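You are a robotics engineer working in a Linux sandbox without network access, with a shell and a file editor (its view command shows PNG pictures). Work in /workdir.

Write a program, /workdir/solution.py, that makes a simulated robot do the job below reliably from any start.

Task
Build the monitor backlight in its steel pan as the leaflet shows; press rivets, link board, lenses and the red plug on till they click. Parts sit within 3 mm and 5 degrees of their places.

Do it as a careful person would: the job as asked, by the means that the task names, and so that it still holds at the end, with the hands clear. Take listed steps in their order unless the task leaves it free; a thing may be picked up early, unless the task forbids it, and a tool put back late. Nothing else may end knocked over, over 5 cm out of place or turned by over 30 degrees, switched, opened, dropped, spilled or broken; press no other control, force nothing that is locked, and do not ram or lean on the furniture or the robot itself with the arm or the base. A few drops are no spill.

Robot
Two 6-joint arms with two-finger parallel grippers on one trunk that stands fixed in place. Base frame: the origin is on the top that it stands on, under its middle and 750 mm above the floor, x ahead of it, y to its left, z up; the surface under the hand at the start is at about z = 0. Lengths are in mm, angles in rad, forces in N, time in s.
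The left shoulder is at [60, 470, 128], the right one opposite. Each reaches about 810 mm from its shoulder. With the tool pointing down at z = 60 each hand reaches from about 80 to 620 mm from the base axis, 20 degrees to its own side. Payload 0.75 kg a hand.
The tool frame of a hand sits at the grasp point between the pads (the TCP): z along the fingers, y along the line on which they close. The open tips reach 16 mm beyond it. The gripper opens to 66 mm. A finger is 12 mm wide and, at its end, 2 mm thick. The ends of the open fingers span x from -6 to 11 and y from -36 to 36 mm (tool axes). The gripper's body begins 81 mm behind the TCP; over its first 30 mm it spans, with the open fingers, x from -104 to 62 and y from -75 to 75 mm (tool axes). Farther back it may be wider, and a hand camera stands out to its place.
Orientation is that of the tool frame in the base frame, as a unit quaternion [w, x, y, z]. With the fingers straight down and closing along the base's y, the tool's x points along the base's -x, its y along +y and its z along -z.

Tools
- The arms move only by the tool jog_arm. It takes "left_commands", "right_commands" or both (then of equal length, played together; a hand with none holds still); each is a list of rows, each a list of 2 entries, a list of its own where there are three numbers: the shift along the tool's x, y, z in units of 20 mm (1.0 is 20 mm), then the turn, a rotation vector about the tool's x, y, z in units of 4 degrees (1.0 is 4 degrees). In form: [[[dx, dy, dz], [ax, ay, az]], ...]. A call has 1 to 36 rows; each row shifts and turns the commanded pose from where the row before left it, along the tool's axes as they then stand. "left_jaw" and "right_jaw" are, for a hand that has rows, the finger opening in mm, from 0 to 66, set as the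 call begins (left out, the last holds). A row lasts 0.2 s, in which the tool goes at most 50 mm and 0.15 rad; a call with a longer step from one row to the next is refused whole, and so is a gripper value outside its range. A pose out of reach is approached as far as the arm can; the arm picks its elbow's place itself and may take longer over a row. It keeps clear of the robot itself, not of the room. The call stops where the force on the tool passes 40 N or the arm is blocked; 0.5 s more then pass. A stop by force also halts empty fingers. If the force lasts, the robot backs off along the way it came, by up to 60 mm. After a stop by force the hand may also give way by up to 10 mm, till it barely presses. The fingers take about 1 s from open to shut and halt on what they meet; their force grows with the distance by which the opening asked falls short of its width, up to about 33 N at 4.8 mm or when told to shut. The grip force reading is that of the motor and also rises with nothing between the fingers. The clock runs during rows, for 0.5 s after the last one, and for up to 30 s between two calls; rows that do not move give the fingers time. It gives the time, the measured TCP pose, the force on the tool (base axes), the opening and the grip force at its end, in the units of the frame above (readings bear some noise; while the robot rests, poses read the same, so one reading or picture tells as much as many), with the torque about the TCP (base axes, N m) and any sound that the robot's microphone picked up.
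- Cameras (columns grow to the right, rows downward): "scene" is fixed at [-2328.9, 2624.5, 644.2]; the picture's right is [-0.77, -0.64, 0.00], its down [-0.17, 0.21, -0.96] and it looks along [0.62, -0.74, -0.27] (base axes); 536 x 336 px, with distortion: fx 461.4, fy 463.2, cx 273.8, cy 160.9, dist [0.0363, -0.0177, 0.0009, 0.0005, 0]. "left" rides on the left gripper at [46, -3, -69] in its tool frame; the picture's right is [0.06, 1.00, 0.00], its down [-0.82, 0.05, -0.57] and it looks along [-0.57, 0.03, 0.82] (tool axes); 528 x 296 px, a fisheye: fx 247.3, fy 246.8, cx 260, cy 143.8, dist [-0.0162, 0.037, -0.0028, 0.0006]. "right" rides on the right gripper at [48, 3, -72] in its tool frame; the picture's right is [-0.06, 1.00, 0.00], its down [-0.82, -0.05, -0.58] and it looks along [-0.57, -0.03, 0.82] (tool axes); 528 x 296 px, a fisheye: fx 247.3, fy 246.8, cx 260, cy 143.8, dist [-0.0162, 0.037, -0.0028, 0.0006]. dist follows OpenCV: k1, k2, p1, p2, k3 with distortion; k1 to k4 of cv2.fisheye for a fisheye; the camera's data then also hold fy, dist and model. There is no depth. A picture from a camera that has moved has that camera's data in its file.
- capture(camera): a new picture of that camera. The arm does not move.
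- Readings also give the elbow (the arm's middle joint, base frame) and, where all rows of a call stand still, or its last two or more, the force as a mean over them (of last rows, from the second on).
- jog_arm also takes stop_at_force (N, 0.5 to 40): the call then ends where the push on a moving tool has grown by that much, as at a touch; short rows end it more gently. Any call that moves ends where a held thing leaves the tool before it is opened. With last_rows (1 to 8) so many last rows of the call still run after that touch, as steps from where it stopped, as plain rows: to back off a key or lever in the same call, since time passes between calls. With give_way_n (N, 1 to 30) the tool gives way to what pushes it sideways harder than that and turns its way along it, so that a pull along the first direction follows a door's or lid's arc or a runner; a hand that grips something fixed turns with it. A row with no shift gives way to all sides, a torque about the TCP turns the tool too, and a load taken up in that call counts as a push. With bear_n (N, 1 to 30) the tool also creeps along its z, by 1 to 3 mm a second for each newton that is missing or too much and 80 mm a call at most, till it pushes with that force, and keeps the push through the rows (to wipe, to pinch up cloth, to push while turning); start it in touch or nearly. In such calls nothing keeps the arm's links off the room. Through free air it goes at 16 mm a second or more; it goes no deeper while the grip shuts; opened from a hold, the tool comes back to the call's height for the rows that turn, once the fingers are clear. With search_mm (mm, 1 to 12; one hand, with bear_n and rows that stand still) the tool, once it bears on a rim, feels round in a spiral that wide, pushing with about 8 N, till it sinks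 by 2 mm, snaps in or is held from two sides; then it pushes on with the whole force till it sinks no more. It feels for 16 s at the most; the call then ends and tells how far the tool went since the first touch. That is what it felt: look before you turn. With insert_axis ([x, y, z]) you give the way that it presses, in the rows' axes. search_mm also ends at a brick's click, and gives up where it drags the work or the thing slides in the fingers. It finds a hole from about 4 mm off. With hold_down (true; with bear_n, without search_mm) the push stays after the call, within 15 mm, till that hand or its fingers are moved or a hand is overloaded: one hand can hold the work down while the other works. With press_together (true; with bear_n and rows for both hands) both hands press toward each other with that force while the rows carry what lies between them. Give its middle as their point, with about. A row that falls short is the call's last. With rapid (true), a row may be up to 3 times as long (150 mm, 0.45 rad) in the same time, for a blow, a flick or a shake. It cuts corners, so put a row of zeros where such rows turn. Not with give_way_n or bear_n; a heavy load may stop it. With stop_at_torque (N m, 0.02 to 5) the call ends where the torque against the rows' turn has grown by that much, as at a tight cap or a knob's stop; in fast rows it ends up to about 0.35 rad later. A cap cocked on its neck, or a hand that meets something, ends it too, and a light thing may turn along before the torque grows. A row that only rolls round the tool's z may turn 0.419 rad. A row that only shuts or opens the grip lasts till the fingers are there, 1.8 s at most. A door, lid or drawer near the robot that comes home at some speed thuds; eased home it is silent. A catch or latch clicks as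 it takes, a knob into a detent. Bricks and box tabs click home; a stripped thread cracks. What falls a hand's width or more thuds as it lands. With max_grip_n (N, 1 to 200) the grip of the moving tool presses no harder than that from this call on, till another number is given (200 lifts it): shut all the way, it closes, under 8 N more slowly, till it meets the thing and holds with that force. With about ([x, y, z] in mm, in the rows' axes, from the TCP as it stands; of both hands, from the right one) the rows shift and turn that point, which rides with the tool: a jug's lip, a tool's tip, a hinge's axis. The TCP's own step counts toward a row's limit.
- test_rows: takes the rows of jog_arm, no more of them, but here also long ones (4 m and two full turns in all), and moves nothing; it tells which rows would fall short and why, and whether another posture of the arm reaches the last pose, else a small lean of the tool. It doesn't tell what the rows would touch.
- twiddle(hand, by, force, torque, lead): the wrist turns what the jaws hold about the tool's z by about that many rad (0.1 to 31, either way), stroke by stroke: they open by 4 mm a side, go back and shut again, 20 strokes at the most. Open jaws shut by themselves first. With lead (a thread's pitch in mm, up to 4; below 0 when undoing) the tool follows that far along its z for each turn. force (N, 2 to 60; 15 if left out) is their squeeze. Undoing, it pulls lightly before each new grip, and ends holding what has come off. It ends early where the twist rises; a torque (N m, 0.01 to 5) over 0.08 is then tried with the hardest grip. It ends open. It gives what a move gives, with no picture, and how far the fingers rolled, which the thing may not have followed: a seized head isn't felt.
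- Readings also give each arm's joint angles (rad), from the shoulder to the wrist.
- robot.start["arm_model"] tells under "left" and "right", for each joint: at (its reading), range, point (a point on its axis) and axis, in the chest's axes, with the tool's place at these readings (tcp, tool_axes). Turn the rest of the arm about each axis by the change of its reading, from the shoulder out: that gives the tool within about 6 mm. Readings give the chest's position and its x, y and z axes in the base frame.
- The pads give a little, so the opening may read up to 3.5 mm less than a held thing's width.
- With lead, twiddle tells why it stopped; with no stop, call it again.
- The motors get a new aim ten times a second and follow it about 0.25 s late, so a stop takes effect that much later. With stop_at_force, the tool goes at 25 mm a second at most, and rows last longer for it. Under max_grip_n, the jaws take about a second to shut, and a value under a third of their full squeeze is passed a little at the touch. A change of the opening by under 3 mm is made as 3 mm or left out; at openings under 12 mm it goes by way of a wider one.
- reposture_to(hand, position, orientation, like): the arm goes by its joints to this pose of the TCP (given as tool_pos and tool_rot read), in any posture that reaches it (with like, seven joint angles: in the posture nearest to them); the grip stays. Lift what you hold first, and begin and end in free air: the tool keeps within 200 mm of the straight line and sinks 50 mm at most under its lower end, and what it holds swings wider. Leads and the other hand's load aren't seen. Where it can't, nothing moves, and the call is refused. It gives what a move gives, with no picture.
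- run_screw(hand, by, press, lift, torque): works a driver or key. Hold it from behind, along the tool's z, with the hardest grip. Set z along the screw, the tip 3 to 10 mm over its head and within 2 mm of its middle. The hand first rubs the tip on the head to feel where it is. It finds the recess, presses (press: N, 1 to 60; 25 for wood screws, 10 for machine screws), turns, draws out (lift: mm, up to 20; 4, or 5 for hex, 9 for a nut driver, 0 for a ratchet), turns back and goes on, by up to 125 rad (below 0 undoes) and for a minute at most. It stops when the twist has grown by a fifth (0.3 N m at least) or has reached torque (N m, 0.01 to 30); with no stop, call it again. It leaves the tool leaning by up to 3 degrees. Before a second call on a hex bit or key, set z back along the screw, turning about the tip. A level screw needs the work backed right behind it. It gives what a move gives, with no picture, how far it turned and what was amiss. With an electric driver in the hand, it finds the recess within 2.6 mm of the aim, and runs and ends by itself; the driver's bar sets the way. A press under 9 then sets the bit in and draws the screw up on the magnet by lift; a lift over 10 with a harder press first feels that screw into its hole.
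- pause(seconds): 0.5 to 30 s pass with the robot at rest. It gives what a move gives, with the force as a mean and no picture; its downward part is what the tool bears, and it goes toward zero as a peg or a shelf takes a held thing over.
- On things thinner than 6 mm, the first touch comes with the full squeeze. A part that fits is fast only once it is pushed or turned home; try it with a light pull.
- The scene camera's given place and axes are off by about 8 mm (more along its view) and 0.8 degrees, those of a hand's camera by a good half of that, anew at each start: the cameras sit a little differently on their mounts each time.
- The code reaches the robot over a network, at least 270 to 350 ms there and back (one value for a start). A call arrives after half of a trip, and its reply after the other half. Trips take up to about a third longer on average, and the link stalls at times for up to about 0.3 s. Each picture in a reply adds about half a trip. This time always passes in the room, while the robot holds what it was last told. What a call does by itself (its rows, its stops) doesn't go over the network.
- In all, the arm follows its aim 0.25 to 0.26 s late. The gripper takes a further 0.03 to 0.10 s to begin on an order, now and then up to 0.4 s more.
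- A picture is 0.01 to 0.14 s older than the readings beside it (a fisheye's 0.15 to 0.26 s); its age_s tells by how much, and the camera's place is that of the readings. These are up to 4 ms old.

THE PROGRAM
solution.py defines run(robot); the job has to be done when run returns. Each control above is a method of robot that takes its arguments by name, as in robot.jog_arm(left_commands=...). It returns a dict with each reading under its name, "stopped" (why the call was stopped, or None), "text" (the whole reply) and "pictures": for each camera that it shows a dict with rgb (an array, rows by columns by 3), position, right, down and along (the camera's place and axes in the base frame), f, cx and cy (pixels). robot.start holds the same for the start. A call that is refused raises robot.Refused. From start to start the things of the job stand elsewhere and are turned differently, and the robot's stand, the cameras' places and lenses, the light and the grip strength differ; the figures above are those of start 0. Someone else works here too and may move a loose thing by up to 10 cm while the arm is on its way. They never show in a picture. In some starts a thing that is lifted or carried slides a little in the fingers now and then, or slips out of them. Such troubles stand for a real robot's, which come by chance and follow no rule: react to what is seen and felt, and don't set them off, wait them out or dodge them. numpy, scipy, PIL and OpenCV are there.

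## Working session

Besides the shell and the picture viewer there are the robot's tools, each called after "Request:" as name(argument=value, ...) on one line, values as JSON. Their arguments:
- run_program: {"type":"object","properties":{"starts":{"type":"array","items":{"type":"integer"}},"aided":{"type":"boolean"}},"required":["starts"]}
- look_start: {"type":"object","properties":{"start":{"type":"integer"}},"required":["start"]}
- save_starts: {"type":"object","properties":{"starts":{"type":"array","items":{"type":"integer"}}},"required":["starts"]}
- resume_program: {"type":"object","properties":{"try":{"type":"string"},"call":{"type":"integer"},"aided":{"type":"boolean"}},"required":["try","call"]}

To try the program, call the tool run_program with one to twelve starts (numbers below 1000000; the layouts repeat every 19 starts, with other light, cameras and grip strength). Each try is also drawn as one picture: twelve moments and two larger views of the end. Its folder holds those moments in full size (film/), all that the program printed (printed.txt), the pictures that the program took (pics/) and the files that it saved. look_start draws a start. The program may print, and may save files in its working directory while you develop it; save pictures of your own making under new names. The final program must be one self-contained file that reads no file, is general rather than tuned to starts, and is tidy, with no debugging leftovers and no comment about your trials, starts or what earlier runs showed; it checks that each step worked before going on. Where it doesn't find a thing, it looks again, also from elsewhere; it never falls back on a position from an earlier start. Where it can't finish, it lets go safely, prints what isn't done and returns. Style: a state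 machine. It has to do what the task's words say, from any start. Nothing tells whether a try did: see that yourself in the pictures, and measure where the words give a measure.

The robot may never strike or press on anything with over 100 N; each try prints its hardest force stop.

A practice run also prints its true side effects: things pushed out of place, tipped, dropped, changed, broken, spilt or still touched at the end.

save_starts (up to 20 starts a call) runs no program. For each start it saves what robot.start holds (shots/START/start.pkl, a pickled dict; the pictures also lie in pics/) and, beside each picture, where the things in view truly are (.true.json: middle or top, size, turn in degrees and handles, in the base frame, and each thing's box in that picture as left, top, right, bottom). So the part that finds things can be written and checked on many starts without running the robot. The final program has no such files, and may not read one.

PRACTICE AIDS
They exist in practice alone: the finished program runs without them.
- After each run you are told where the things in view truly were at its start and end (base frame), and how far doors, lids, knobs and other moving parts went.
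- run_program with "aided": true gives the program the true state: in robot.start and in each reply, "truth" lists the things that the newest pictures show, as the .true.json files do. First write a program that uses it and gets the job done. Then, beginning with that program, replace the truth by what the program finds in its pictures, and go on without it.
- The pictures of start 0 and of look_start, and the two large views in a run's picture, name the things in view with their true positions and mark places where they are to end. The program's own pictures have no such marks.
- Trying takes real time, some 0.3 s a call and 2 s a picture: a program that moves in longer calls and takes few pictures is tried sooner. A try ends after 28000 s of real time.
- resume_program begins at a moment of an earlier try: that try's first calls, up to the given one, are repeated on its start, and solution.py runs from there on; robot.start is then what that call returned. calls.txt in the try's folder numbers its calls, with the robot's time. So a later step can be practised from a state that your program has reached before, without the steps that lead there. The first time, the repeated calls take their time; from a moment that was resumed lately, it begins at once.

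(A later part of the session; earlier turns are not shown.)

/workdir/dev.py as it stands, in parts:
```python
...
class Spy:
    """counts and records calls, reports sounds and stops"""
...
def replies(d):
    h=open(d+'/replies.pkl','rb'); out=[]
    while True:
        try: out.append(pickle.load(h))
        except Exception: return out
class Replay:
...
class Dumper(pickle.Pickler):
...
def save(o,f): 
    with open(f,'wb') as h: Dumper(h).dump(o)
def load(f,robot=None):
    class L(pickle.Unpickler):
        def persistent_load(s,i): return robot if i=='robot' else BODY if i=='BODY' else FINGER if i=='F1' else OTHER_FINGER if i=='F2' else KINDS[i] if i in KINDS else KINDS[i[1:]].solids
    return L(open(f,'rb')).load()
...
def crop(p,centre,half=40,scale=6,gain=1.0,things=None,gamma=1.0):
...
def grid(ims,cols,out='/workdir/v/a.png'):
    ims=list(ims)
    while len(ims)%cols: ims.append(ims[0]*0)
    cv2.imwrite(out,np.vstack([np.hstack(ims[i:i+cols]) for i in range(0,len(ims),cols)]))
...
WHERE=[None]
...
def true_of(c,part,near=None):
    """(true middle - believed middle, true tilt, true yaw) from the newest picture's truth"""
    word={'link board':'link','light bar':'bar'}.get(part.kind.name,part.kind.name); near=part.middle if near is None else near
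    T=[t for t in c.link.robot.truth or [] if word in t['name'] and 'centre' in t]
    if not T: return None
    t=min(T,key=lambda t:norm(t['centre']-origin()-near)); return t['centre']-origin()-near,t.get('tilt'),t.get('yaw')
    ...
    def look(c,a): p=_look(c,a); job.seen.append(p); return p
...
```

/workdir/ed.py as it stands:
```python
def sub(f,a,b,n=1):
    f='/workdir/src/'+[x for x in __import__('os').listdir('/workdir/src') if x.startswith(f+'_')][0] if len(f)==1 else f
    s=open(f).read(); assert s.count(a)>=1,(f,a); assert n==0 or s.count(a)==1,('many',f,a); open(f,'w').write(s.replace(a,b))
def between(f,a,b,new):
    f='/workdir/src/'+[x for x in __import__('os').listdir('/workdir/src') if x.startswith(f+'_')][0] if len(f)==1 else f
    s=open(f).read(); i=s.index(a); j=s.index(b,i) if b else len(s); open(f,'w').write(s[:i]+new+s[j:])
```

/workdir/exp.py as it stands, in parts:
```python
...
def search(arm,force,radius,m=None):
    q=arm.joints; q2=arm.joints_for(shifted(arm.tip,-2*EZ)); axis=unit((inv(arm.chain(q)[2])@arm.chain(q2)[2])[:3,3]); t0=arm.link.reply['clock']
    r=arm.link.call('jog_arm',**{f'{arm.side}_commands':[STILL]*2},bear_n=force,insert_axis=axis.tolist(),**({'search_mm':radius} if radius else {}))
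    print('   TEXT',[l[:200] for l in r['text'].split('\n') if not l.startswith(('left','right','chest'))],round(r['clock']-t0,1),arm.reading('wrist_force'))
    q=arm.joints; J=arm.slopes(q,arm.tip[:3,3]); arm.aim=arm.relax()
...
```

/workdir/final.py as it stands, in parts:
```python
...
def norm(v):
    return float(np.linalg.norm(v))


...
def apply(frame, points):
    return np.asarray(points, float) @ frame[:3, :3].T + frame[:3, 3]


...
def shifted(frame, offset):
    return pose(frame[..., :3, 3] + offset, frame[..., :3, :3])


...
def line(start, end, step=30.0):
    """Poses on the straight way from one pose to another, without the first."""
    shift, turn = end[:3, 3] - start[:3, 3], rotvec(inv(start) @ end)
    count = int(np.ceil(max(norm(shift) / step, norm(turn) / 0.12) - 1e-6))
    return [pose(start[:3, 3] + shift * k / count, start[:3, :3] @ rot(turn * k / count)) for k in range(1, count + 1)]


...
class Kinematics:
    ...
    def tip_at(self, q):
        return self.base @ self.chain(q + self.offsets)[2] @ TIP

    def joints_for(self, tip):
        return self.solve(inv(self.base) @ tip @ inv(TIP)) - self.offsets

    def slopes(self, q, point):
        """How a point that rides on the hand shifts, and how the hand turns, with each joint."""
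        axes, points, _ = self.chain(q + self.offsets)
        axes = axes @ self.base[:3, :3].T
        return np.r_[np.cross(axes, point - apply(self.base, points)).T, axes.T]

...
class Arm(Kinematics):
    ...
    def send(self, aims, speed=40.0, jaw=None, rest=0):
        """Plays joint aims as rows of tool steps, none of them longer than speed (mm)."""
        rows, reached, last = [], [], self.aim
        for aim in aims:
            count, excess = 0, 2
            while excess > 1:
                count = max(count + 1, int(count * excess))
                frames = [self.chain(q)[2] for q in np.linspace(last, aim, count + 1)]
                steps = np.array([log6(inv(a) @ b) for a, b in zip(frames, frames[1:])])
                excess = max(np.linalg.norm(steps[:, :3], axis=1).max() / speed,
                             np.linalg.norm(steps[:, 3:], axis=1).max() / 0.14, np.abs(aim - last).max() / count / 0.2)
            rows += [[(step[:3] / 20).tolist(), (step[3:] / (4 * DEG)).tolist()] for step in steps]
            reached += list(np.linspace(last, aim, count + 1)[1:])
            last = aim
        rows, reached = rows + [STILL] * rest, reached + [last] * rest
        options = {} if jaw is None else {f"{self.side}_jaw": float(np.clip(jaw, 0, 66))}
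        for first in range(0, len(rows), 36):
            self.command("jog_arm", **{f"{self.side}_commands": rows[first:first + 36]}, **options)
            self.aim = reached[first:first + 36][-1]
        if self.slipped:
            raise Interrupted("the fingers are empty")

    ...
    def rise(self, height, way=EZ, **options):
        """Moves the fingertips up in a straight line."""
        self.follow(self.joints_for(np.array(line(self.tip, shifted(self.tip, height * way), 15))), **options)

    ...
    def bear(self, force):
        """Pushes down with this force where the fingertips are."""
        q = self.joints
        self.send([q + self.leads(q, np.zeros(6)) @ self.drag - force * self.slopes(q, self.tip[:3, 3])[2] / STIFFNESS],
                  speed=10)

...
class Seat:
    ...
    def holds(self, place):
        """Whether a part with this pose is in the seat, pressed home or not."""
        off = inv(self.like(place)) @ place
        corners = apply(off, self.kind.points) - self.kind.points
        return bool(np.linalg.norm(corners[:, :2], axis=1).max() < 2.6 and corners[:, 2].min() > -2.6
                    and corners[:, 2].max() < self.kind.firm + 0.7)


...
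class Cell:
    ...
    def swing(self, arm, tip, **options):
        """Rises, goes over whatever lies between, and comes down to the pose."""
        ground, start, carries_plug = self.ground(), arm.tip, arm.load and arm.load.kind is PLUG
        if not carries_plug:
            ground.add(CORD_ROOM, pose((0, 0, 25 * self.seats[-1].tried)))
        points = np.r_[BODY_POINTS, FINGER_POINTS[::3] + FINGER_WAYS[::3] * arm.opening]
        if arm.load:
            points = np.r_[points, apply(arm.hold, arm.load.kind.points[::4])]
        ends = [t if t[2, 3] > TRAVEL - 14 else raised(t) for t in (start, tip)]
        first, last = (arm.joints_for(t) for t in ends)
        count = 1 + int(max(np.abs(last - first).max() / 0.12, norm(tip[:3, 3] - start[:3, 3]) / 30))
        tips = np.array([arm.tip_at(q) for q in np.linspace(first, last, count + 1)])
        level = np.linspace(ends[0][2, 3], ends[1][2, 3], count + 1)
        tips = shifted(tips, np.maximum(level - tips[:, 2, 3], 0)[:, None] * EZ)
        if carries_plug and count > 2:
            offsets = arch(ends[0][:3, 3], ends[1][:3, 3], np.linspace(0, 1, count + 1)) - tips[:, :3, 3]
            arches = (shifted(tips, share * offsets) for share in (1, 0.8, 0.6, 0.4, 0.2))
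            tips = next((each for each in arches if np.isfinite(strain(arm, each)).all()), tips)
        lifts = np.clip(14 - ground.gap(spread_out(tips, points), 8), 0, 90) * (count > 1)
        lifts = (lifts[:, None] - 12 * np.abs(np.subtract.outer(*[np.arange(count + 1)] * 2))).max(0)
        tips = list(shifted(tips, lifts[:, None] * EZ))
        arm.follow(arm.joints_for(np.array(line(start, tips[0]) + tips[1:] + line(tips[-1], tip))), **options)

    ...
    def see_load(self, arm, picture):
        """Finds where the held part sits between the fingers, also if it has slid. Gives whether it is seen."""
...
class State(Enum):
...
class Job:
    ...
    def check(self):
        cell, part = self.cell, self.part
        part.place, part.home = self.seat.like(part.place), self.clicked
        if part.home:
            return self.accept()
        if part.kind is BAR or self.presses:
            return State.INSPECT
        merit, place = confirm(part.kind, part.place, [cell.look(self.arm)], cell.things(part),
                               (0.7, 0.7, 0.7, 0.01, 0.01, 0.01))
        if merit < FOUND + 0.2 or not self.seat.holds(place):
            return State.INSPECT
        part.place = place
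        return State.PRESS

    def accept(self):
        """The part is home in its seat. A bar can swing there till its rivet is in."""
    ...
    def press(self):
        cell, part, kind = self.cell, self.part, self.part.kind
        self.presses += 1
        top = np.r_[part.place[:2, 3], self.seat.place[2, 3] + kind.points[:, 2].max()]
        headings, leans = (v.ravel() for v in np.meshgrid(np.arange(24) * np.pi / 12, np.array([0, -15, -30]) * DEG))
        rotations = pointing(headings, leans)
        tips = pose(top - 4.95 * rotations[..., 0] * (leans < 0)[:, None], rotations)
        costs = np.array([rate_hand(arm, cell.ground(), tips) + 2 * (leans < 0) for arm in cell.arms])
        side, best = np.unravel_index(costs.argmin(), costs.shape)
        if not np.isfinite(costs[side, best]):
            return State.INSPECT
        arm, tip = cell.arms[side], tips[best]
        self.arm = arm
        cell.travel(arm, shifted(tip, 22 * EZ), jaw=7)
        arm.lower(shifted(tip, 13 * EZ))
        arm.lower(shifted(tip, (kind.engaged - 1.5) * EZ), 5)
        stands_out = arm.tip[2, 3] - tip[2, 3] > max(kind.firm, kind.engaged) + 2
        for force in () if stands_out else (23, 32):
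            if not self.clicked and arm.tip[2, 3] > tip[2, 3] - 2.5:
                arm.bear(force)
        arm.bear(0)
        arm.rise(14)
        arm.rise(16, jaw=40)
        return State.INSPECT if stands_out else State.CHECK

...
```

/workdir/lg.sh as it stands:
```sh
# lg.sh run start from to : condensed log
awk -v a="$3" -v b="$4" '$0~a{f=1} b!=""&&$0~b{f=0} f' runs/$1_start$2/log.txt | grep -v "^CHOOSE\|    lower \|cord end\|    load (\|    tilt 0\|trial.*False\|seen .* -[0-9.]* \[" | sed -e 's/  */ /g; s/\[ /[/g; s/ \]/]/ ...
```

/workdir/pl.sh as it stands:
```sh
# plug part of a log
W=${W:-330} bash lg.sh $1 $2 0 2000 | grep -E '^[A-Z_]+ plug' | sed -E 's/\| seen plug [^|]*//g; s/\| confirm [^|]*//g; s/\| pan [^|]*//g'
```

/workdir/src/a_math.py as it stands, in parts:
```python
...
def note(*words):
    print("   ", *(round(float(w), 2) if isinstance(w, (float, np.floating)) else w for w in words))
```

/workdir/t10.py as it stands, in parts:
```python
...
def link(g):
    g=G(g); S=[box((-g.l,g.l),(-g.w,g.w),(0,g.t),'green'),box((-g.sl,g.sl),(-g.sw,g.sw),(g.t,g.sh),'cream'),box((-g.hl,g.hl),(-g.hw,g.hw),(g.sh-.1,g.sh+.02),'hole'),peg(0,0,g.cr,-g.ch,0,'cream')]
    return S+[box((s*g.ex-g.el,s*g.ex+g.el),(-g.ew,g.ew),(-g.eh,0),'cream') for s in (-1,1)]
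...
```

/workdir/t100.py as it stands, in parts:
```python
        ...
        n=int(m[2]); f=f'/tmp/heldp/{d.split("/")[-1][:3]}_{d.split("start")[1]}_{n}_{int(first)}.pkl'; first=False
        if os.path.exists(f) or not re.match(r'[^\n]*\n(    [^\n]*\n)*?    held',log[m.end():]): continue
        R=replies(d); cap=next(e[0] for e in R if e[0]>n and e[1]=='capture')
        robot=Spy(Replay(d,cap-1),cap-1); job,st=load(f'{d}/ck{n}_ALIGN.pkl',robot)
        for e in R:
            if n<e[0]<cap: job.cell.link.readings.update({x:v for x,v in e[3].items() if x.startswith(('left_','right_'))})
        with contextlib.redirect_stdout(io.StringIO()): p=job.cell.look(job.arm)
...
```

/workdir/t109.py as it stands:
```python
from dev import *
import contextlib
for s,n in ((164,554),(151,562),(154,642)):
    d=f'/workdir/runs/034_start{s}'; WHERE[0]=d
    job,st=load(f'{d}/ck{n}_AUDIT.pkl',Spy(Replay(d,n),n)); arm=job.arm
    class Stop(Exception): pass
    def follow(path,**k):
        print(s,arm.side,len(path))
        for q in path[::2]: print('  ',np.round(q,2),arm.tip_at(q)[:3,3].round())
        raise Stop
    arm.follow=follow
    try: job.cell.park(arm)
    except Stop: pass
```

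View /workdir/v/a.png

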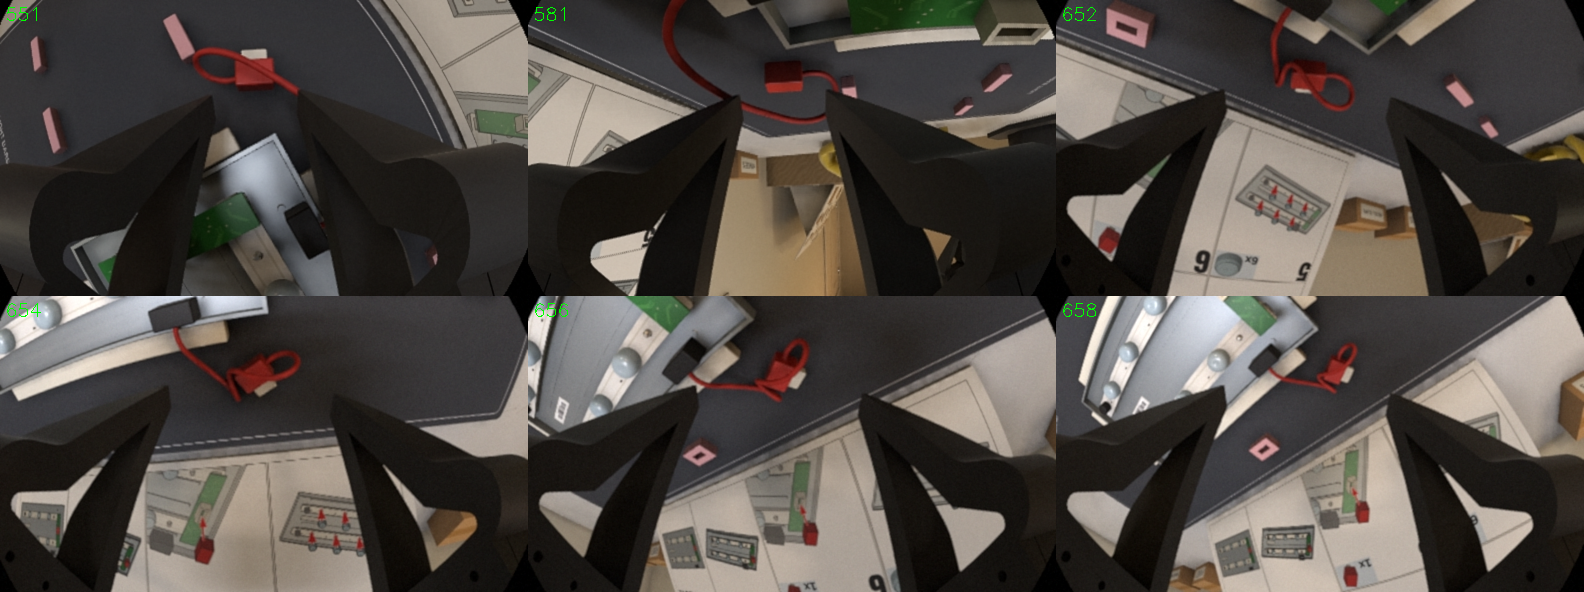

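```bash
cd /workdir; cat > e6.py <<'E'
from ed import *
sub('d','''    def slopes(self, q, point):''','''    def joints_near(self, tips):
        """Joint angles that take the fingertips to these poses; the hand is turned where the limits demand it."""
        tips = np.array(tips)
        for _ in range(8):
            path = np.clip(self.joints_for(tips), JOINT_LOW - 0.01, JOINT_HIGH + 0.01)
            tips[:, :3, :3] = [self.tip_at(q)[:3, :3] for q in path]
        return path

    def slopes(self, q, point):''')
sub('e','self.follow(self.joints_for(np.array(line(self.tip, shifted(self.tip, height * way), 15))), **options)',
 'self.follow(self.joints_near(line(self.tip, shifted(self.tip, height * way), 15)), **options)')
sub('e','''        for aim in aims:
            count, excess = 0, 2''','''        for aim in aims:
            aim, count, excess = np.minimum(aim, JOINT_HIGH + 0.035), 0, 2      # at a limit the arm changes posture''')
sub('j','arm.follow(arm.joints_for(np.array(line(start, tips[0]) + tips[1:] + line(tips[-1], tip))), **options)',
 'arm.follow(arm.joints_near(line(start, tips[0]) + tips[1:] + line(tips[-1], tip)), **options)')
sub('j','first, last = (arm.joints_for(t) for t in ends)','first, last = arm.joints_near(ends)')
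sub('g','''        return bool(np.linalg.norm(corners[:, :2], axis=1).max() < 2.6 and corners[:, 2].min() > -2.6
                    and corners[:, 2].max() < self.kind.firm + 0.7)''','''        return bool(np.linalg.norm(corners[:, :2], axis=1).max() < (4.5 if self.kind is PLUG else 2.6)
                    and corners[:, 2].min() > -2.6 and corners[:, 2].max() < self.kind.firm + 0.7)''')
sub('k','''        if part.home:
            return self.accept()
        if part.kind is BAR or''','''        if part.home:                       # a plug may have clicked askew, and is pressed square
            return State.PRESS if part.kind is PLUG and not self.presses else self.accept()
        if part.kind is BAR or''')
sub('k','''        self.presses += 1
''','''        self.presses, cell.link.clicked = self.presses + 1, part.home
''')
sub('k','''        stands_out = arm.tip[2, 3] - tip[2, 3] > max(kind.firm, kind.engaged) + 2
        for force in () if stands_out else (23, 32):
            if not self.clicked and arm.tip[2, 3] > tip[2, 3] - 2.5:
                arm.bear(force)
                note("poke", force, arm.tip[:3, 3] - tip[:3, 3], self.clicked)
''','''        stands_out = arm.tip[2, 3] - tip[2, 3] > max(kind.firm, kind.engaged) + 2
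        for force in () if stands_out else (23, 32):
            arm.bear(force)
            note("poke", force, arm.tip[:3, 3] - tip[:3, 3], self.clicked)
            if self.clicked or arm.tip[2, 3] < tip[2, 3] - 2.5:
                break
''')
E
python3 e6.py; python3 t109.py 2>&1 | head -9; for s in 159 163; do W=380 bash lg.sh 034 $s 0 2000 | grep -E '^[A-Z_]+ (rivet|light)' | sed -E 's/\| seen [^|]*//g; s/\| pan [^|]*//g; s/\| slide [^|]*//g' | awk 'NR>14' | head -44; echo; done
```

```text
164 left 14
   [ 1.09  0.86  0.74 -0.37  2.12 -0.54] [ -3.  58. 102.]
   [ 1.    0.75  0.92 -0.31  2.02 -0.44] [ 14.  90. 104.]
   [ 0.92  0.55  1.15 -0.25  1.89 -0.35] [ 20. 127. 125.]
   [ 0.84  0.36  1.38 -0.2   1.76 -0.26] [ 17. 167. 140.]
   [ 0.76  0.17  1.61 -0.14  1.62 -0.17] [  3. 208. 148.]
   [ 0.68 -0.03  1.84 -0.09  1.49 -0.08] [-18. 246. 147.]
   [ 0.6  -0.22  2.07 -0.03  1.36  0.01] [-46. 280. 138.]
151 left 14
INSPECT rivet n=112 | belief [148.3 -144.7 13.5] tilt 93 truth [-0.3 0.7 -0.5] 91
GRASP rivet n=120 | plan left True 2.56 [-43, 50] 24.6 [34.5 -88.04 17.9] | confirm 0.22 67 -0.81 [-0.31 0.94 -0.04]
INSPECT rivet n=127 | belief [148.3 -144.7 13.5] tilt 93 truth [4.7 78.7 -0.5] 91
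INSPECT rivet n=153 | belief [153.1 -66.1 13.1] tilt 89 truth [-0.1 0.1 -0.1] 91
GRASP rivet n=161 | plan left True 2.61 [-39, 50] 24.6 [34.5 -88.04 17.9] | confirm 0.78 65 1.21 [0.31 -0.24 -0.19] | at [0.4 0.59 -0.05] | grip 10.1 11.6
ALIGN rivet n=179 | held 0.84 [-0.69 0.04 0.46 -0.05 -5.68 -0.26] | bearer 0.96 297 [0.07 -0.18 0.] off [0.53 -0.18 0.] | tilt -3 | belief [36.3 -87.9 32.5] tilt 5 truth [-0.3 -0.1 1.5] 2
FIT rivet n=185 | tap [0. 0.] [-0.3 0.18 9.46] [-0.44 -0.01 1.83]
PUSH rivet n=189 | push 11 [-0.69 0.38 0.47] | [call 191] {'heard': 'snap'} | push 17 [-1.28 0.46 -2.08] True
CHECK rivet n=194 | belief [34.1 -88. 18.9] tilt 0 truth [-1.1 0. 0.1] 0
INSPECT rivet n=194 | belief [-88.4 -327.8 6.2] tilt 92 truth [0.4 -0.2 -0.2] 91
GRASP rivet n=202 | plan right False 8.71 [-15, 0] 25.0 [-60.87 -280.5 12.78] | confirm 0.91 74 1.69 [0. -0.03 -0.16] | at [-0.11 0.34 0.06] | grip 15.0 16.0
LAY rivet n=212 | laid [-0.65 0.74 0.51]
INSPECT rivet n=224 | belief [-61.3 -279.5 13.3] tilt 92 truth [0.3 0.5 -0.3] 91
GRASP rivet n=230 | plan right True 1.57 [42, -50] 24.6 [-34.36 -88.02 17.93] | confirm 0.75 73 0.46 [-0.26 0.13 -0.12] | at [-0.9 0.02 -0.76] | grip 10.5 11.6
ALIGN rivet n=240 | held 0.61 [-1.81 -0.31 -1.63 -0.05 -0.53 0.32] | bearer 0.91 236 [0.36 -0.58 0.08] off [-0.12 -0.58 0.08] | belief [-33.4 -88.5 35.7] tilt 1 truth [-0.6 0.5 -0.7] 5
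FIT rivet n=245 | tap [0. 0.] [-0.1 0.17 10.21] [0.33 0.3 3.38]
PUSH rivet n=253 | push 11 [0.48 0.15 3.06] | push 17 [0.61 0.12 2.82] | push 23 [0.68 0.22 2.59]
LINE_UP rivet n=256 | bearer 0.77 262 [0.04 0.19 0.07] off [-0.08 0.19 0.07] 
PUSH rivet n=262 | push 11 [-0.04 -0.33 3.13] | push 17 [0.3 -0.24 2.68] | push 23 [0.39 -0.11 2.44]
LINE_UP rivet n=265 | bearer 0.79 264 [0.19 0.1 0.05] off [-0.08 0.1 0.05] 
PUSH rivet n=271 | push 11 [1.07 -0.62 3.35] | push 17 [1.34 -0.59 2.79] | push 23 [1.49 -0.52 2.58]
LINE_UP rivet n=274 | bearer 0.83 258 [-0.93 0.12 0.07] off [-0.04 0.12 0.07] 
PUSH rivet n=280 | push 11 [0.4 -0.83 3.98] | push 17 [0.91 -0.73 2.9] | push 23 [1.24 -0.74 2.55]
LINE_UP rivet n=283 | bearer 0.89 262 [0.21 0.15 0.04] off [-0.5 0.15 0.04] 
PUSH rivet n=289 | push 11 [1.43 -0.29 3.27] | push 17 [1.56 -0.19 3.01] | push 23 [1.81 -0.29 2.56]
ALIGN rivet n=292 | held 0.73 [-0.2 0.54 0.04 0.29 -0.85 -1.18] | bearer 0.34 258 [-0.16 -0.06 0.04] off [-0.17 0.14 0.04] | belief [-33.4 -87.8 34.3] tilt 1 truth [-1.6 -1.2 -2.3] 5
LAY rivet n=297 | laid [-1.08 0.05 -0.77]
INSPECT rivet n=309 | belief [-61. -277.9 12.7] tilt 92 truth [0. -0.1 0.3] 91
INSPECT light bar n=315 | belief [-34.9 -0.7 19.1] tilt 0 truth [0.9 0.7 -0.1] 0
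INSPECT rivet n=321 | belief [-61.1 -277.9 12.8] tilt 91 truth [0.1 -0.1 0.2] 91
GRASP rivet n=329 | plan right True 1.9 [-51, 40] 24.6 [-34.42 -88.67 17.87] | confirm 0.8 74 1.24 [-0.51 -0.41 0.] | at [-0.75 -0.01 0.74] | grip 10.5 11.6
ALIGN rivet n=339 | held 0.58 [-0.76 0.53 0.55 -0.07 -5.65 -0.19] | bearer 0.88 24 [0.08 -0.2 0.] off [-0.68 -0.21 0.] | belief [-34.5 -89.3 30.7] tilt 5 truth [0.5 0.3 1.3] 1
FIT rivet n=344 | tap [0. 0.] [0.62 0.34 10.38] [0.43 0.03 4.98]
PUSH rivet n=348 | push 11 [0.57 0.04 4.78] | push 17 [0.53 0.13 4.64] | push 23 [0.53 0.23 4.64]
LINE_UP rivet n=351 | bearer 0.88 25 [0.07 -0.12 0.] off [-0.62 -0.12 0.] 
PUSH rivet n=354 | push 11 [0.33 -0.49 5.11] | push 17 [0.43 -0.48 5.01] | push 23 [0.28 -0.09 4.54]
LINE_UP rivet n=357 | bearer 0.92 24 [-0.6 -0.26 0.] off [-0.82 -0.27 0.] 
PUSH rivet n=363 | push 11 [-0.93 -2.17 5.21] | push 17 [-0.85 -2.07 5.08] | push 23 [-0.91 -2.08 4.91]
LINE_UP rivet n=366 | bearer 1.0 20 [-0.86 0.26 -0.] off [-1.05 0.26 -0.] 
PUSH rivet n=370 | push 11 [0.66 -2.27 4.92] | push 17 [0.66 -2.27 4.82] | push 23 [0.75 -2.15 4.67]
LINE_UP rivet n=373 | bearer 0.88 26 [-0.97 -0.13 0.] off [-1.09 -0.13 0.] 
PUSH rivet n=379 | push 11 [-0.03 -1.82 5.02] | push 17 [-0.07 -1.65 4.83] | push 23 [0.03 -1.55 4.83]
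ALIGN rivet n=382 | held 0.74 [-0.23 0.03 0.9 0.12 -1.24 -0.27] | bearer 0.74 35 [-1.37 0.01 -0.] off [-1.47 0.01 -0.] | belief [-33.5 -88.9 34.] tilt 1 truth [0.5 0.9 2.] 6
FIT rivet n=388 | tap [0. 0.] [0.13 -0.17 8.99] [-0.21 0.6 3.86]

INSPECT rivet n=115 | belief [-56.9 -256. 12.6] tilt 92 truth [-0.1 0. 0.4] 91
GRASP rivet n=123 | plan right True 1.98 [-52, 40] 24.6 [33.27 -87.92 17.99] | confirm 0.86 64 1.08 [0.18 -1.32 0.04] | at [-0.61 -0.46 -0.29] | grip 10.6 11.6
ALIGN rivet n=133 | held 0.85 [-1.06 0.28 1.17 -0.12 -4.95 -0.81] | bearer 1.0 40 [-0.14 0.24 -0.] off [-0.93 0.25 -0.] | belief [36.3 -89.1 30.1] tilt 5 truth [-0.3 0.1 2.9] 1
FIT rivet n=138 | tap [0. 0.] [-0.66 0.31 11.76] [-0.57 1.21 3.88]
PUSH rivet n=142 | push 11 [-0.57 1.23 3.79] | push 17 [-0.64 1.2 3.68] | push 23 [-0.74 1.2 3.58]
LINE_UP rivet n=145 | bearer 0.95 39 [0.07 -0.19 0.] off [-0.86 -0.18 0.] 
PUSH rivet n=151 | push 11 [-2.5 1.2 3.79] | push 17 [-2.51 1.3 3.79] | push 23 [-2.59 1.24 3.69]
LINE_UP rivet n=154 | bearer 0.85 46 [-0.86 -0.65 0.] off [-1.13 -0.65 0.] 
PUSH rivet n=160 | push 11 [-1.54 1.74 3.88] | push 17 [-1.73 1.55 3.68] | push 23 [-1.8 1.56 3.53]
LINE_UP rivet n=163 | bearer 0.92 48 [-1.15 -0.68 0.01] off [-1.16 -0.68 0.01] 
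PUSH rivet n=169 | push 11 [-0.79 2.44 3.56] | push 17 [-0.81 2.45 3.53] | push 23 [-0.81 2.45 3.53]
LINE_UP rivet n=172 | bearer 0.86 49 [-0.89 -0.7 0.01] off [-1.07 -0.7 0.01] 
PUSH rivet n=176 | push 11 [-0.28 1.42 3.71] | push 17 [-0.37 1.46 3.67] | push 23 [-0.38 1.49 3.62]
ALIGN rivet n=179 | held 0.7 [-0.4 -0.16 0.8 0.04 -1.41 0.27] | bearer 1.0 31 [-1.34 -0.31 0.] off [-1.4 -0.31 0.] | belief [32.1 -88.5 34.5] tilt 1 truth [-0.1 0.5 3.5] 5
FIT rivet n=184 | tap [0. 0.] [-0.09 -0.25 10.18] [0.06 0.08 2.19]
PUSH rivet n=188 | push 11 [-0.63 -0.27 -0.12] | push 17 [-0.53 -0.26 -0.23] | push 23 [-0.48 -0.22 -0.31]
CHECK rivet n=194 | confirm 0.84 56 1.69 [1.64 -0.05 -0.36] | belief [34.2 -88.4 18.7] tilt 0 truth [-0.2 0.4 2.3] 0
PRESS rivet n=195 | poke [0.08 -0.14 2.16] | [call 211] {'heard': 'snap'} | poke 23 [-0.39 -0.46 0.56] True
CHECK rivet n=214 | belief [34. -88. 19.1] tilt 0 truth [0. 0. -0.1] 0
INSPECT rivet n=214 | belief [108.8 47.9 13.] tilt 92 truth [0.2 0.1 -0.] 91
GRASP rivet n=220 | plan left False 7.4 [-15, 0] 29.0 [-120.87 99.5 12.78] | confirm 0.68 75 0.54 [-0.24 0.45 0.01] | at [0.85 -1.42 1.82] | at [0.7 -0.15 0.44] | grip 15.2 16.0
LAY rivet n=243 | laid [-0.02 0.05 0.21]
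INSPECT rivet n=260 | belief [-119.8 101.7 13.3] tilt 93 truth [-0.2 0.3 -0.3] 91
GRASP rivet n=266 | plan left True 2.19 [-43, 50] 24.6 [-34.7 -87.94 18.07] | confirm 1.0 65 1.28 [0.21 0.33 -0.21] | at [-1.11 0.1 0.7] | grip 10.3 11.6
ALIGN rivet n=279 | held 0.9 [-0.86 0.02 1.36 0.06 -2.41 0.31] | bearer 0.91 255 [0.08 -0.2 0.01] off [-0.61 -0.2 0.01] | belief [-32.3 -89.3 32.8] tilt 2 truth [-0.7 0.3 1.2] 3
FIT rivet n=285 | tap [0. 0.] [0.03 0.31 10.83] [0.32 0.34 2.05]
PUSH rivet n=289 | push 11 [-0.19 0.67 0.17] | [call 291] {'heard': 'snap'} | push 17 [0. 0.41 -0.58] True
CHECK rivet n=294 | belief [-34.1 -87.9 19.1] tilt 0 truth [-0.9 -0.1 -0.1] 0
```

```bash
cd /workdir; f(){ W=380 bash lg.sh 034 $1 0 2000 | grep -E '^[A-Z_]+ (rivet|light)' | sed -E 's/\| seen [^|]*//g; s/\| pan [^|]*//g; s/\| slide [^|]*//g'; }; f 150 | sed -n '16,32p'; echo; f 161 | sed -n '15,27p'; echo; f 157 | sed -n '8,14p'
```

```text
INSPECT rivet n=203 | belief [140.8 -36.5 13.] tilt 92 truth [0.2 0.5 0.] 91
GRASP rivet n=210 | plan left True 2.46 [-42, 50] 24.6 [34.96 -88.11 17.96] | confirm 0.8 64 1.15 [0.14 -0.27 0.05] | at [0.81 -0.44 2.39] | at [-0.31 -0.02 -0.65] | grip 10.4 11.6
ALIGN rivet n=233 | held 0.83 [-1.29 0.22 0.67 -0.1 -3.7 -0.36] | bearer 0.9 313 [0.16 -0.22 -0.02] off [1.08 -0.21 -0.02] | belief [37.4 -87.9 34.3] tilt 3 truth [-0.4 0.9 1.7] 2
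FIT rivet n=239 | tap [0. 0.] [0.05 0.3 8.8] [0.16 0.09 3.]
PUSH rivet n=247 | push 11 [-0.03 1.16 1.36] | push 17 [0.08 1.12 1.4] | push 23 [-0.07 1.12 1.31]
CHECK rivet n=253 | confirm 0.34 59 0.75 [0.09 0.36 -0.19] | belief [35.1 -87.9 18.9] tilt 0 truth [-2.1 -0.1 3.1] 28
PRESS rivet n=254 | poke [-0.18 0.32 4.33] | poke 23 [1.85 -3.99 1.28] | poke 32 [3.18 -4.49 0.59]
CHECK rivet n=276 | belief [35. -88.3 19.1] tilt 0 truth [-1. -2.7 2.9] 29
INSPECT rivet n=276 | belief [34. -90.8 21.8] tilt 27 truth [-0. -0.2 0.2] 29
GRASP rivet n=282 | plan right True 0.42 [-17, 10] 24.6 [35.01 -88.29 18.09] | confirm 0.98 47 1.92 [-0.05 0.07 -0.06] | at [0.5 0.79 0.19] | grip 10.7 11.6
ALIGN rivet n=292 | held 0.52 [-0.66 0.4 0.18 -0.1 0.16 -0.11] | bearer 0.91 121 [-0.26 -0.1 -0.01] off [0.82 -0.1 -0.01] | belief [34.8 -89.4 32.5] tilt 0 truth [0.2 0.4 0.5] 2
FIT rivet n=297 | tap [0. 0.] [0.37 -0.02 7.26] [1.63 1.46 5.97]
PUSH rivet n=302 | push 11 [1.26 0.31 3.16] | push 17 [1.29 0.28 3.07] | push 23 [1.32 0.36 3.07]
LINE_UP rivet n=305 | bearer 0.68 130 [0.95 0.14 0.] off [1.77 0.14 0.] 
PUSH rivet n=311 | push 11 [1.91 1.22 6.29] | push 17 [1.87 1.27 6.21] | push 23 [1.9 1.26 6.12]
ALIGN rivet n=314 | held 0.55 [-0.48 -0.52 1.28 -0.32 3.14 0.01] | bearer 0.86 122 [-1.64 -0.01 -0.01] off [0.36 -0. -0.01] | belief [35.4 -88.3 34.2] tilt 3 truth [-0.4 0.3 1.8] 2
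FIT rivet n=319 | tap [0. 0.] [-0.58 -0.57 9.02] [-1.4 -0.23 1.73]

INSPECT rivet n=115 | belief [-76.7 -202. 13.2] tilt 92 truth [-0.3 0. -0.2] 91
GRASP rivet n=123 | plan right True 2.08 [-52, 40] 24.6 [33.59 -87.72 18.05] | confirm 0.86 80 1.25 [-0.11 -0.05 -0.02] | at [-1.32 0.24 0.74] | grip 10.4 11.6
ALIGN rivet n=133 | held 0.69 [0.24 0.3 1.19 -0.06 -7.27 0.03] | bearer 0.67 24 [0.19 0.14 -0.] off [-0.31 0.14 -0.] | belief [35.7 -88.6 31.5] tilt 7 truth [0.3 -0.4 1.5] 2
FIT rivet n=139 | tap [0. 0.] [0.51 -0.19 9.98] [0.07 0.24 5.01]
PUSH rivet n=147 | push 11 [-0.04 0.37 4.82] | push 17 [-0.62 0.83 4.66] | push 23 [-6.62 2.72 -1.26]
CHECK rivet n=153 | confirm 0.23 66 0.38 [0.23 0.09 -0.19] | belief [33.8 -87.6 19.1] tilt 0 truth [-1.8 1.6 1.9] 22
INSPECT rivet n=154 | belief [32.1 -86. 21.2] tilt 21 truth [-0.1 0. -0.2] 22
GRASP rivet n=160 | plan right True 0.51 [11, -10] 24.6 [33.81 -87.61 18.09] | confirm 0.87 69 1.97 [0.03 0.08 -0.04] | at [0.28 0.92 1.73] | at [-0.81 -0.85 0.] | grip 10.4 11.6
ALIGN rivet n=190 | held 0.85 [-0.2 -0.08 1.37 -0.02 -2.02 -0.] | bearer 0.75 157 [-0.75 0.13 -0.01] off [-1.07 0.13 -0.01] | belief [35.1 -87.4 31.8] tilt 2 truth [-0.1 -0.6 0.2] 3
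FIT rivet n=195 | tap [0. 0.] [0.19 -0.07 8.58] [-0.05 0.46 2.68]
PUSH rivet n=199 | push 11 [0.74 0.49 0.28] | [call 201] {'heard': 'snap'} | push 17 [0.98 0.47 -0.7] True
CHECK rivet n=204 | belief [33.9 -87.8 19.] tilt 0 truth [-0.9 -0.2 -0.] 0
INSPECT rivet n=204 | belief [93.5 -66.5 13.4] tilt 92 truth [0.5 0.5 -0.4] 91

INSPECT light bar n=77 | belief [0.1 250.1 19.4] tilt 2 truth [-0.1 -0.1 -0.4] 0
GRASP light bar n=81 | plan left True 0.2 [0, 0] 31.4 [-33.99 -0.04 15.02] | confirm 0.91 258 0.66 [-0.1 0.12 -0.17] | at [-0.02 -0.54 0.12] | grip 16.8 18.4
ALIGN light bar n=91 | [call 92] stopped in row 5 (left hand): the held thing left the tool; the commanded pose is now the measured one {'stopped in row 5 (left hand)': 'the held thing left the tool; the commanded pose is now the measured one'} |Align was interrupted: stopped in row 5 (left hand): the held thing left the tool; the commanded pose is now the measured one
RECOVER light bar n=92
INSPECT light bar n=93 | belief [-2.6 251.6 19.5] tilt 0 truth [-0.4 -0.6 -0.5] 0
INSPECT light bar n=97 | belief [-2.6 251.5 19.5] tilt 0 truth [-0.4 -0.5 -0.5] 0
GRASP light bar n=101 | plan left True 0.66 [10, 10] 31.4 [-33.99 -0.04 15.02] | confirm 0.8 230 0.68 [-0.22 0.05 -0.18] | at [-0.9 0.11 -0.5] | grip 16.8 18.4
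```

```bash
cd /workdir; cat > t112.py <<'E'
import re,glob,sys
rows=[]
for d in sorted(glob.glob('/workdir/runs/03[124]_start*')):
    log=open(d+'/log.txt').read()
    for m in re.finditer(r'^GRASP rivet n=\d+[^\n]*\n((?:[ ][^\n]*\n)*)ALIGN rivet n=(\d+)[^\n]*\n((?:[ ][^\n]*\n)*)(.*?)(?=^(?:ALIGN|CHECK|LAY|RECOVER))',log,re.M|re.S):
        lean=re.search(r'plan \w+ \w+ [\d.]+ \[(-?\d+), (-?\d+)\]',m[1]); h=re.search(r'held (?:\d )?([\d.]+) \[([^\]]*)\]',m[3]); b=re.search(r'tilt (\d+) truth \[([^\]]*)\] (\d+)',m[3])
        if not(h and b and lean): continue
        v=[float(x) for x in h[2].split()]; e=[float(x) for x in b[2].split()]
        rows.append((int(lean[2]),v[4],int(b[3]),e[2],v[0],v[2],'ok' if 'snap' in m[4] else 'x',m[4].count('LINE_UP'),m[4].count('tap ')))
rows.sort()
for L in sorted({r[0] for r in rows}):
    print(L,' '.join(f'{r[1]:.0f}/T{r[2]}/z{r[3]:.1f}{"" if r[6]=="ok" else "X"}{"~"*r[7]}{"-"*(r[8]-1)}' for r in rows if r[0]==L))
E
python3 t112.py; grep -n "def rivet_shape" -A6 src/c_shapes.py; cat t102.py
```

```text
-50 -6/T2/z0.3----- -6/T2/z-0.6 -4/T1/z-0.3 -4/T2/z0.2- -4/T1/z-0.3 -4/T2/z0.4X- -4/T1/z0.3X---- -4/T1/z0.4 -4/T2/z-0.3- -4/T2/z-0.7 -4/T0/z-0.7 -3/T2/z-1.5X -3/T1/z-0.6 -3/T4/z-0.2 -3/T2/z-0.2 -3/T4/z-0.2--- -3/T1/z-0.3 -3/T2/z-0.5 -2/T1/z-0.1 -2/T1/z-0.3 -2/T2/z-0.8-- -2/T2/z0.0 -2/T1/z-1.2 -2/T2/z0.4X -1/T1/z-0.4 -1/T2/z0.2 -1/T2/z0.7 -1/T1/z0.8X -1/T2/z0.5 -1/T5/z-0.7X~~~~ -0/T2/z-0.7 -0/T1/z0.3X 0/T2/z0.2 0/T1/z-0.1 0/T1/z-0.3 1/T1/z0.1X------- 2/T0/z-0.5X 5/T4/z-0.3 8/T2/z1.5------
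-10 -13/T2/z-1.8X -11/T6/z-0.3X -7/T1/z-0.4X -2/T3/z0.2
0 -5/T0/z0.6X------ -4/T1/z-0.9 -3/T0/z0.1 -3/T2/z-1.0X -2/T1/z0.7
10 0/T2/z0.5X~
40 -7/T2/z1.5X -6/T1/z1.3X~~~~ -5/T1/z2.9X~~~~ -5/T2/z0.2 -4/T2/z2.2X -4/T3/z1.5X -4/T3/z2.3X -4/T2/z3.5 -4/T1/z2.3 -3/T2/z0.7X -3/T1/z1.1X -3/T1/z1.0X -2/T2/z0.4 0/T4/z2.8X 0/T3/z0.1- 2/T6/z-2.3
50 -6/T2/z1.5 -5/T3/z-0.4- -5/T0/z1.8X -5/T1/z0.9 -4/T0/z2.3 -4/T2/z1.7X -3/T2/z2.3 -3/T1/z1.5 -3/T1/z1.8 -3/T2/z1.1 -3/T2/z1.8 -3/T1/z2.5X -3/T3/z1.9 -3/T2/z1.3X -3/T1/z1.3 -2/T2/z1.7 -2/T3/z1.2 -2/T2/z0.8X- -2/T3/z1.6 -2/T4/z1.6 -2/T4/z1.5~
64:def rivet_shape():
65-    """Origin under the head, z up through it."""
66-    return [peg(0, 0, 5.8, 0, 9, "black"), lathe(0, 0, [(1.6, -7), (2.2, -6), (2.2, 0)], "black")]
67-
68-
69-def link_shape():
70-    """Origin under the middle of the green board, x along it, z toward the plug's socket."""
from dev import *
def shape(hx,hy,h,r,m,n=6.8):
    if m==0: P=[(x*hx,y*hy,h/2+z*h/2) for x in (-1,1) for y in (-1,1) for z in (-1,1)]
    elif m<0: P=[(np.array((hx,hy,h/2))-r*(1-e))*(x,y,z)+(0,0,h/2) for x in (-1,1) for y in (-1,1) for z in (-1,1) for e in np.eye(3)]
    else:
        t=np.linspace(0,np.pi/2,m+1)
        P=[(x*hx,y*(hy-r+r*np.cos(a)),h/2+z*(h/2-r+r*np.sin(a))) for x in (-1,1) for y in (-1,1) for z in (-1,1) for a in t]
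    return [Solid(P,"red"),box((-6.1,6.1),(-2.1,2.1),(-n,0),"cream")]
C=[]
for n in '031_96_602 031_97_549 031_99_563 031_100_943 031_101_558 031_103_733 032_123_483 032_124_630 031_106_458 032_126_500 032_108_473 032_110_550 032_113_578 032_112_46'.split():
    job,pics,ok=load(f'/tmp/plug/{n}.pkl'); C.append((job.part.place,pics,job.cell.things(job.part)))
H=[]
for f in sorted(glob.glob('/tmp/heldp/*_1.pkl')):
    job,p,c,tilt,yaw=load(f)
    if tilt<=2: H.append((job.arm.tip@job.arm.hold,p,job.cell.things(),job.arm.tip@pose((0,0,-1.5))))
if __name__=='__main__':
 for dims in eval(sys.argv[1]):
    S=shape(*dims); a=[];b=[]
    for place,pics,things in C:
        fit=Fit(pics,[(S,place)],things,pose(apply(place,PLUG.middle)),(1.5,1.5,.7,.05,.05,.1),((1,3),(1,2)),2.5,300); e=fit.motion@place
        a.append((fit.support,np.sum(fit.weight*fit.miss**2)/np.sum(fit.weight),np.mean([Patch(p,apply(e,PLUG.core),PLUG.reach+7,things,True).gain(S,e) for p in pics])))
    for place,p,things,pivot in H:
        fit=Fit([p],[(S,place)],things,pivot,(0.6,0.4,0.45,0.01,.05,0.02),((2,4),(1,3),(1,2)),2.0); e=fit.motion@place
        ray=unit(apply(place,PLUG.core)-p.frame[:3,3]); b.append((abs(ray[2])>.7,fit.support,np.sum(fit.weight*fit.miss**2)/np.sum(fit.weight),np.arctan2(e[1,2],e[2,2])/DEG*np.sign(ray[1]),Patch(p,apply(place,PLUG.core),PLUG.reach+9,things,True).gain(S,e)))
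    b=np.array(b); top=b[:,0]>0
    print(dims,np.mean(a,0).round(3).tolist(),'top',b[top,1:].mean(0).round(3).tolist(),b[top,3].std().round(1),'side',b[~top,1:].mean(0).round(3).tolist(),b[~top,3].std().round(1))
```

```bash
cd /workdir; cat > t113.py <<'E'
import re,io,contextlib
from dev import *
os.makedirs('/tmp/heldr',exist_ok=True)
for d in sorted(glob.glob('/workdir/runs/03[24]_start*')):
    log=open(d+'/log.txt').read(); WHERE[0]=d
    first=True
    for m in re.finditer(r'^(ALIGN|GRASP) rivet n=(\d+)',log,re.M):
        if m[1]=='GRASP': first=True; continue
        if not first: continue
        n=int(m[2]); f=f'/tmp/heldr/{d.split("/")[-1][:3]}_{d.split("start")[1]}_{n}.pkl'; first=False
        if os.path.exists(f) or not re.match(r'[^\n]*\n(    [^\n]*\n)*?    held',log[m.end():]): continue
        R=replies(d); cap=next(e[0] for e in R if e[0]>n and e[1]=='capture')
        robot=Spy(Replay(d,cap-1),cap-1); job,st=load(f'{d}/ck{n}_ALIGN.pkl',robot)
        for e in R:
            if n<e[0]<cap: job.cell.link.readings.update({x:v for x,v in e[3].items() if x.startswith(('left_','right_'))})
        with contextlib.redirect_stdout(io.StringIO()): p=job.cell.look(job.arm)
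        e=true_of(job.cell,job.part)
        if e is None or norm(e[0])>8: continue
        save((job,p,job.part.middle+e[0],e[1],e[2]),f)
E
python3 t113.py; ls /tmp/heldr | wc -l; cat > t114.py <<'E'
from dev import *
import contextlib
C=[]
for f in sorted(glob.glob('/tmp/heldr/*.pkl')):
    job,p,c,tilt,yaw=load(f); C.append((p.blur,f,job,p,np.arctan2(job.arm.tip[2,0],-job.arm.tip[2,2])/DEG))
C.sort(key=lambda e:e[0]); ims=[]
for sel in (lambda l:l<-30,lambda l:l>30):
  for b,f,job,p,l in [c for c in C if sel(c[4])][:4]:
    with contextlib.redirect_stdout(io.StringIO()): job.cell.see_load(job.arm,p)
    P=job.arm.tip@job.arm.hold
    ims+=[crop(p,apply(P,RIVET.middle),28,5,2.5,None,.6),crop(p,apply(P,RIVET.middle),28,5,2.5,[(RIVET.solids,P)],.6)]
grid(ims,4)
E
python3 t114.py
```

```text
52
```

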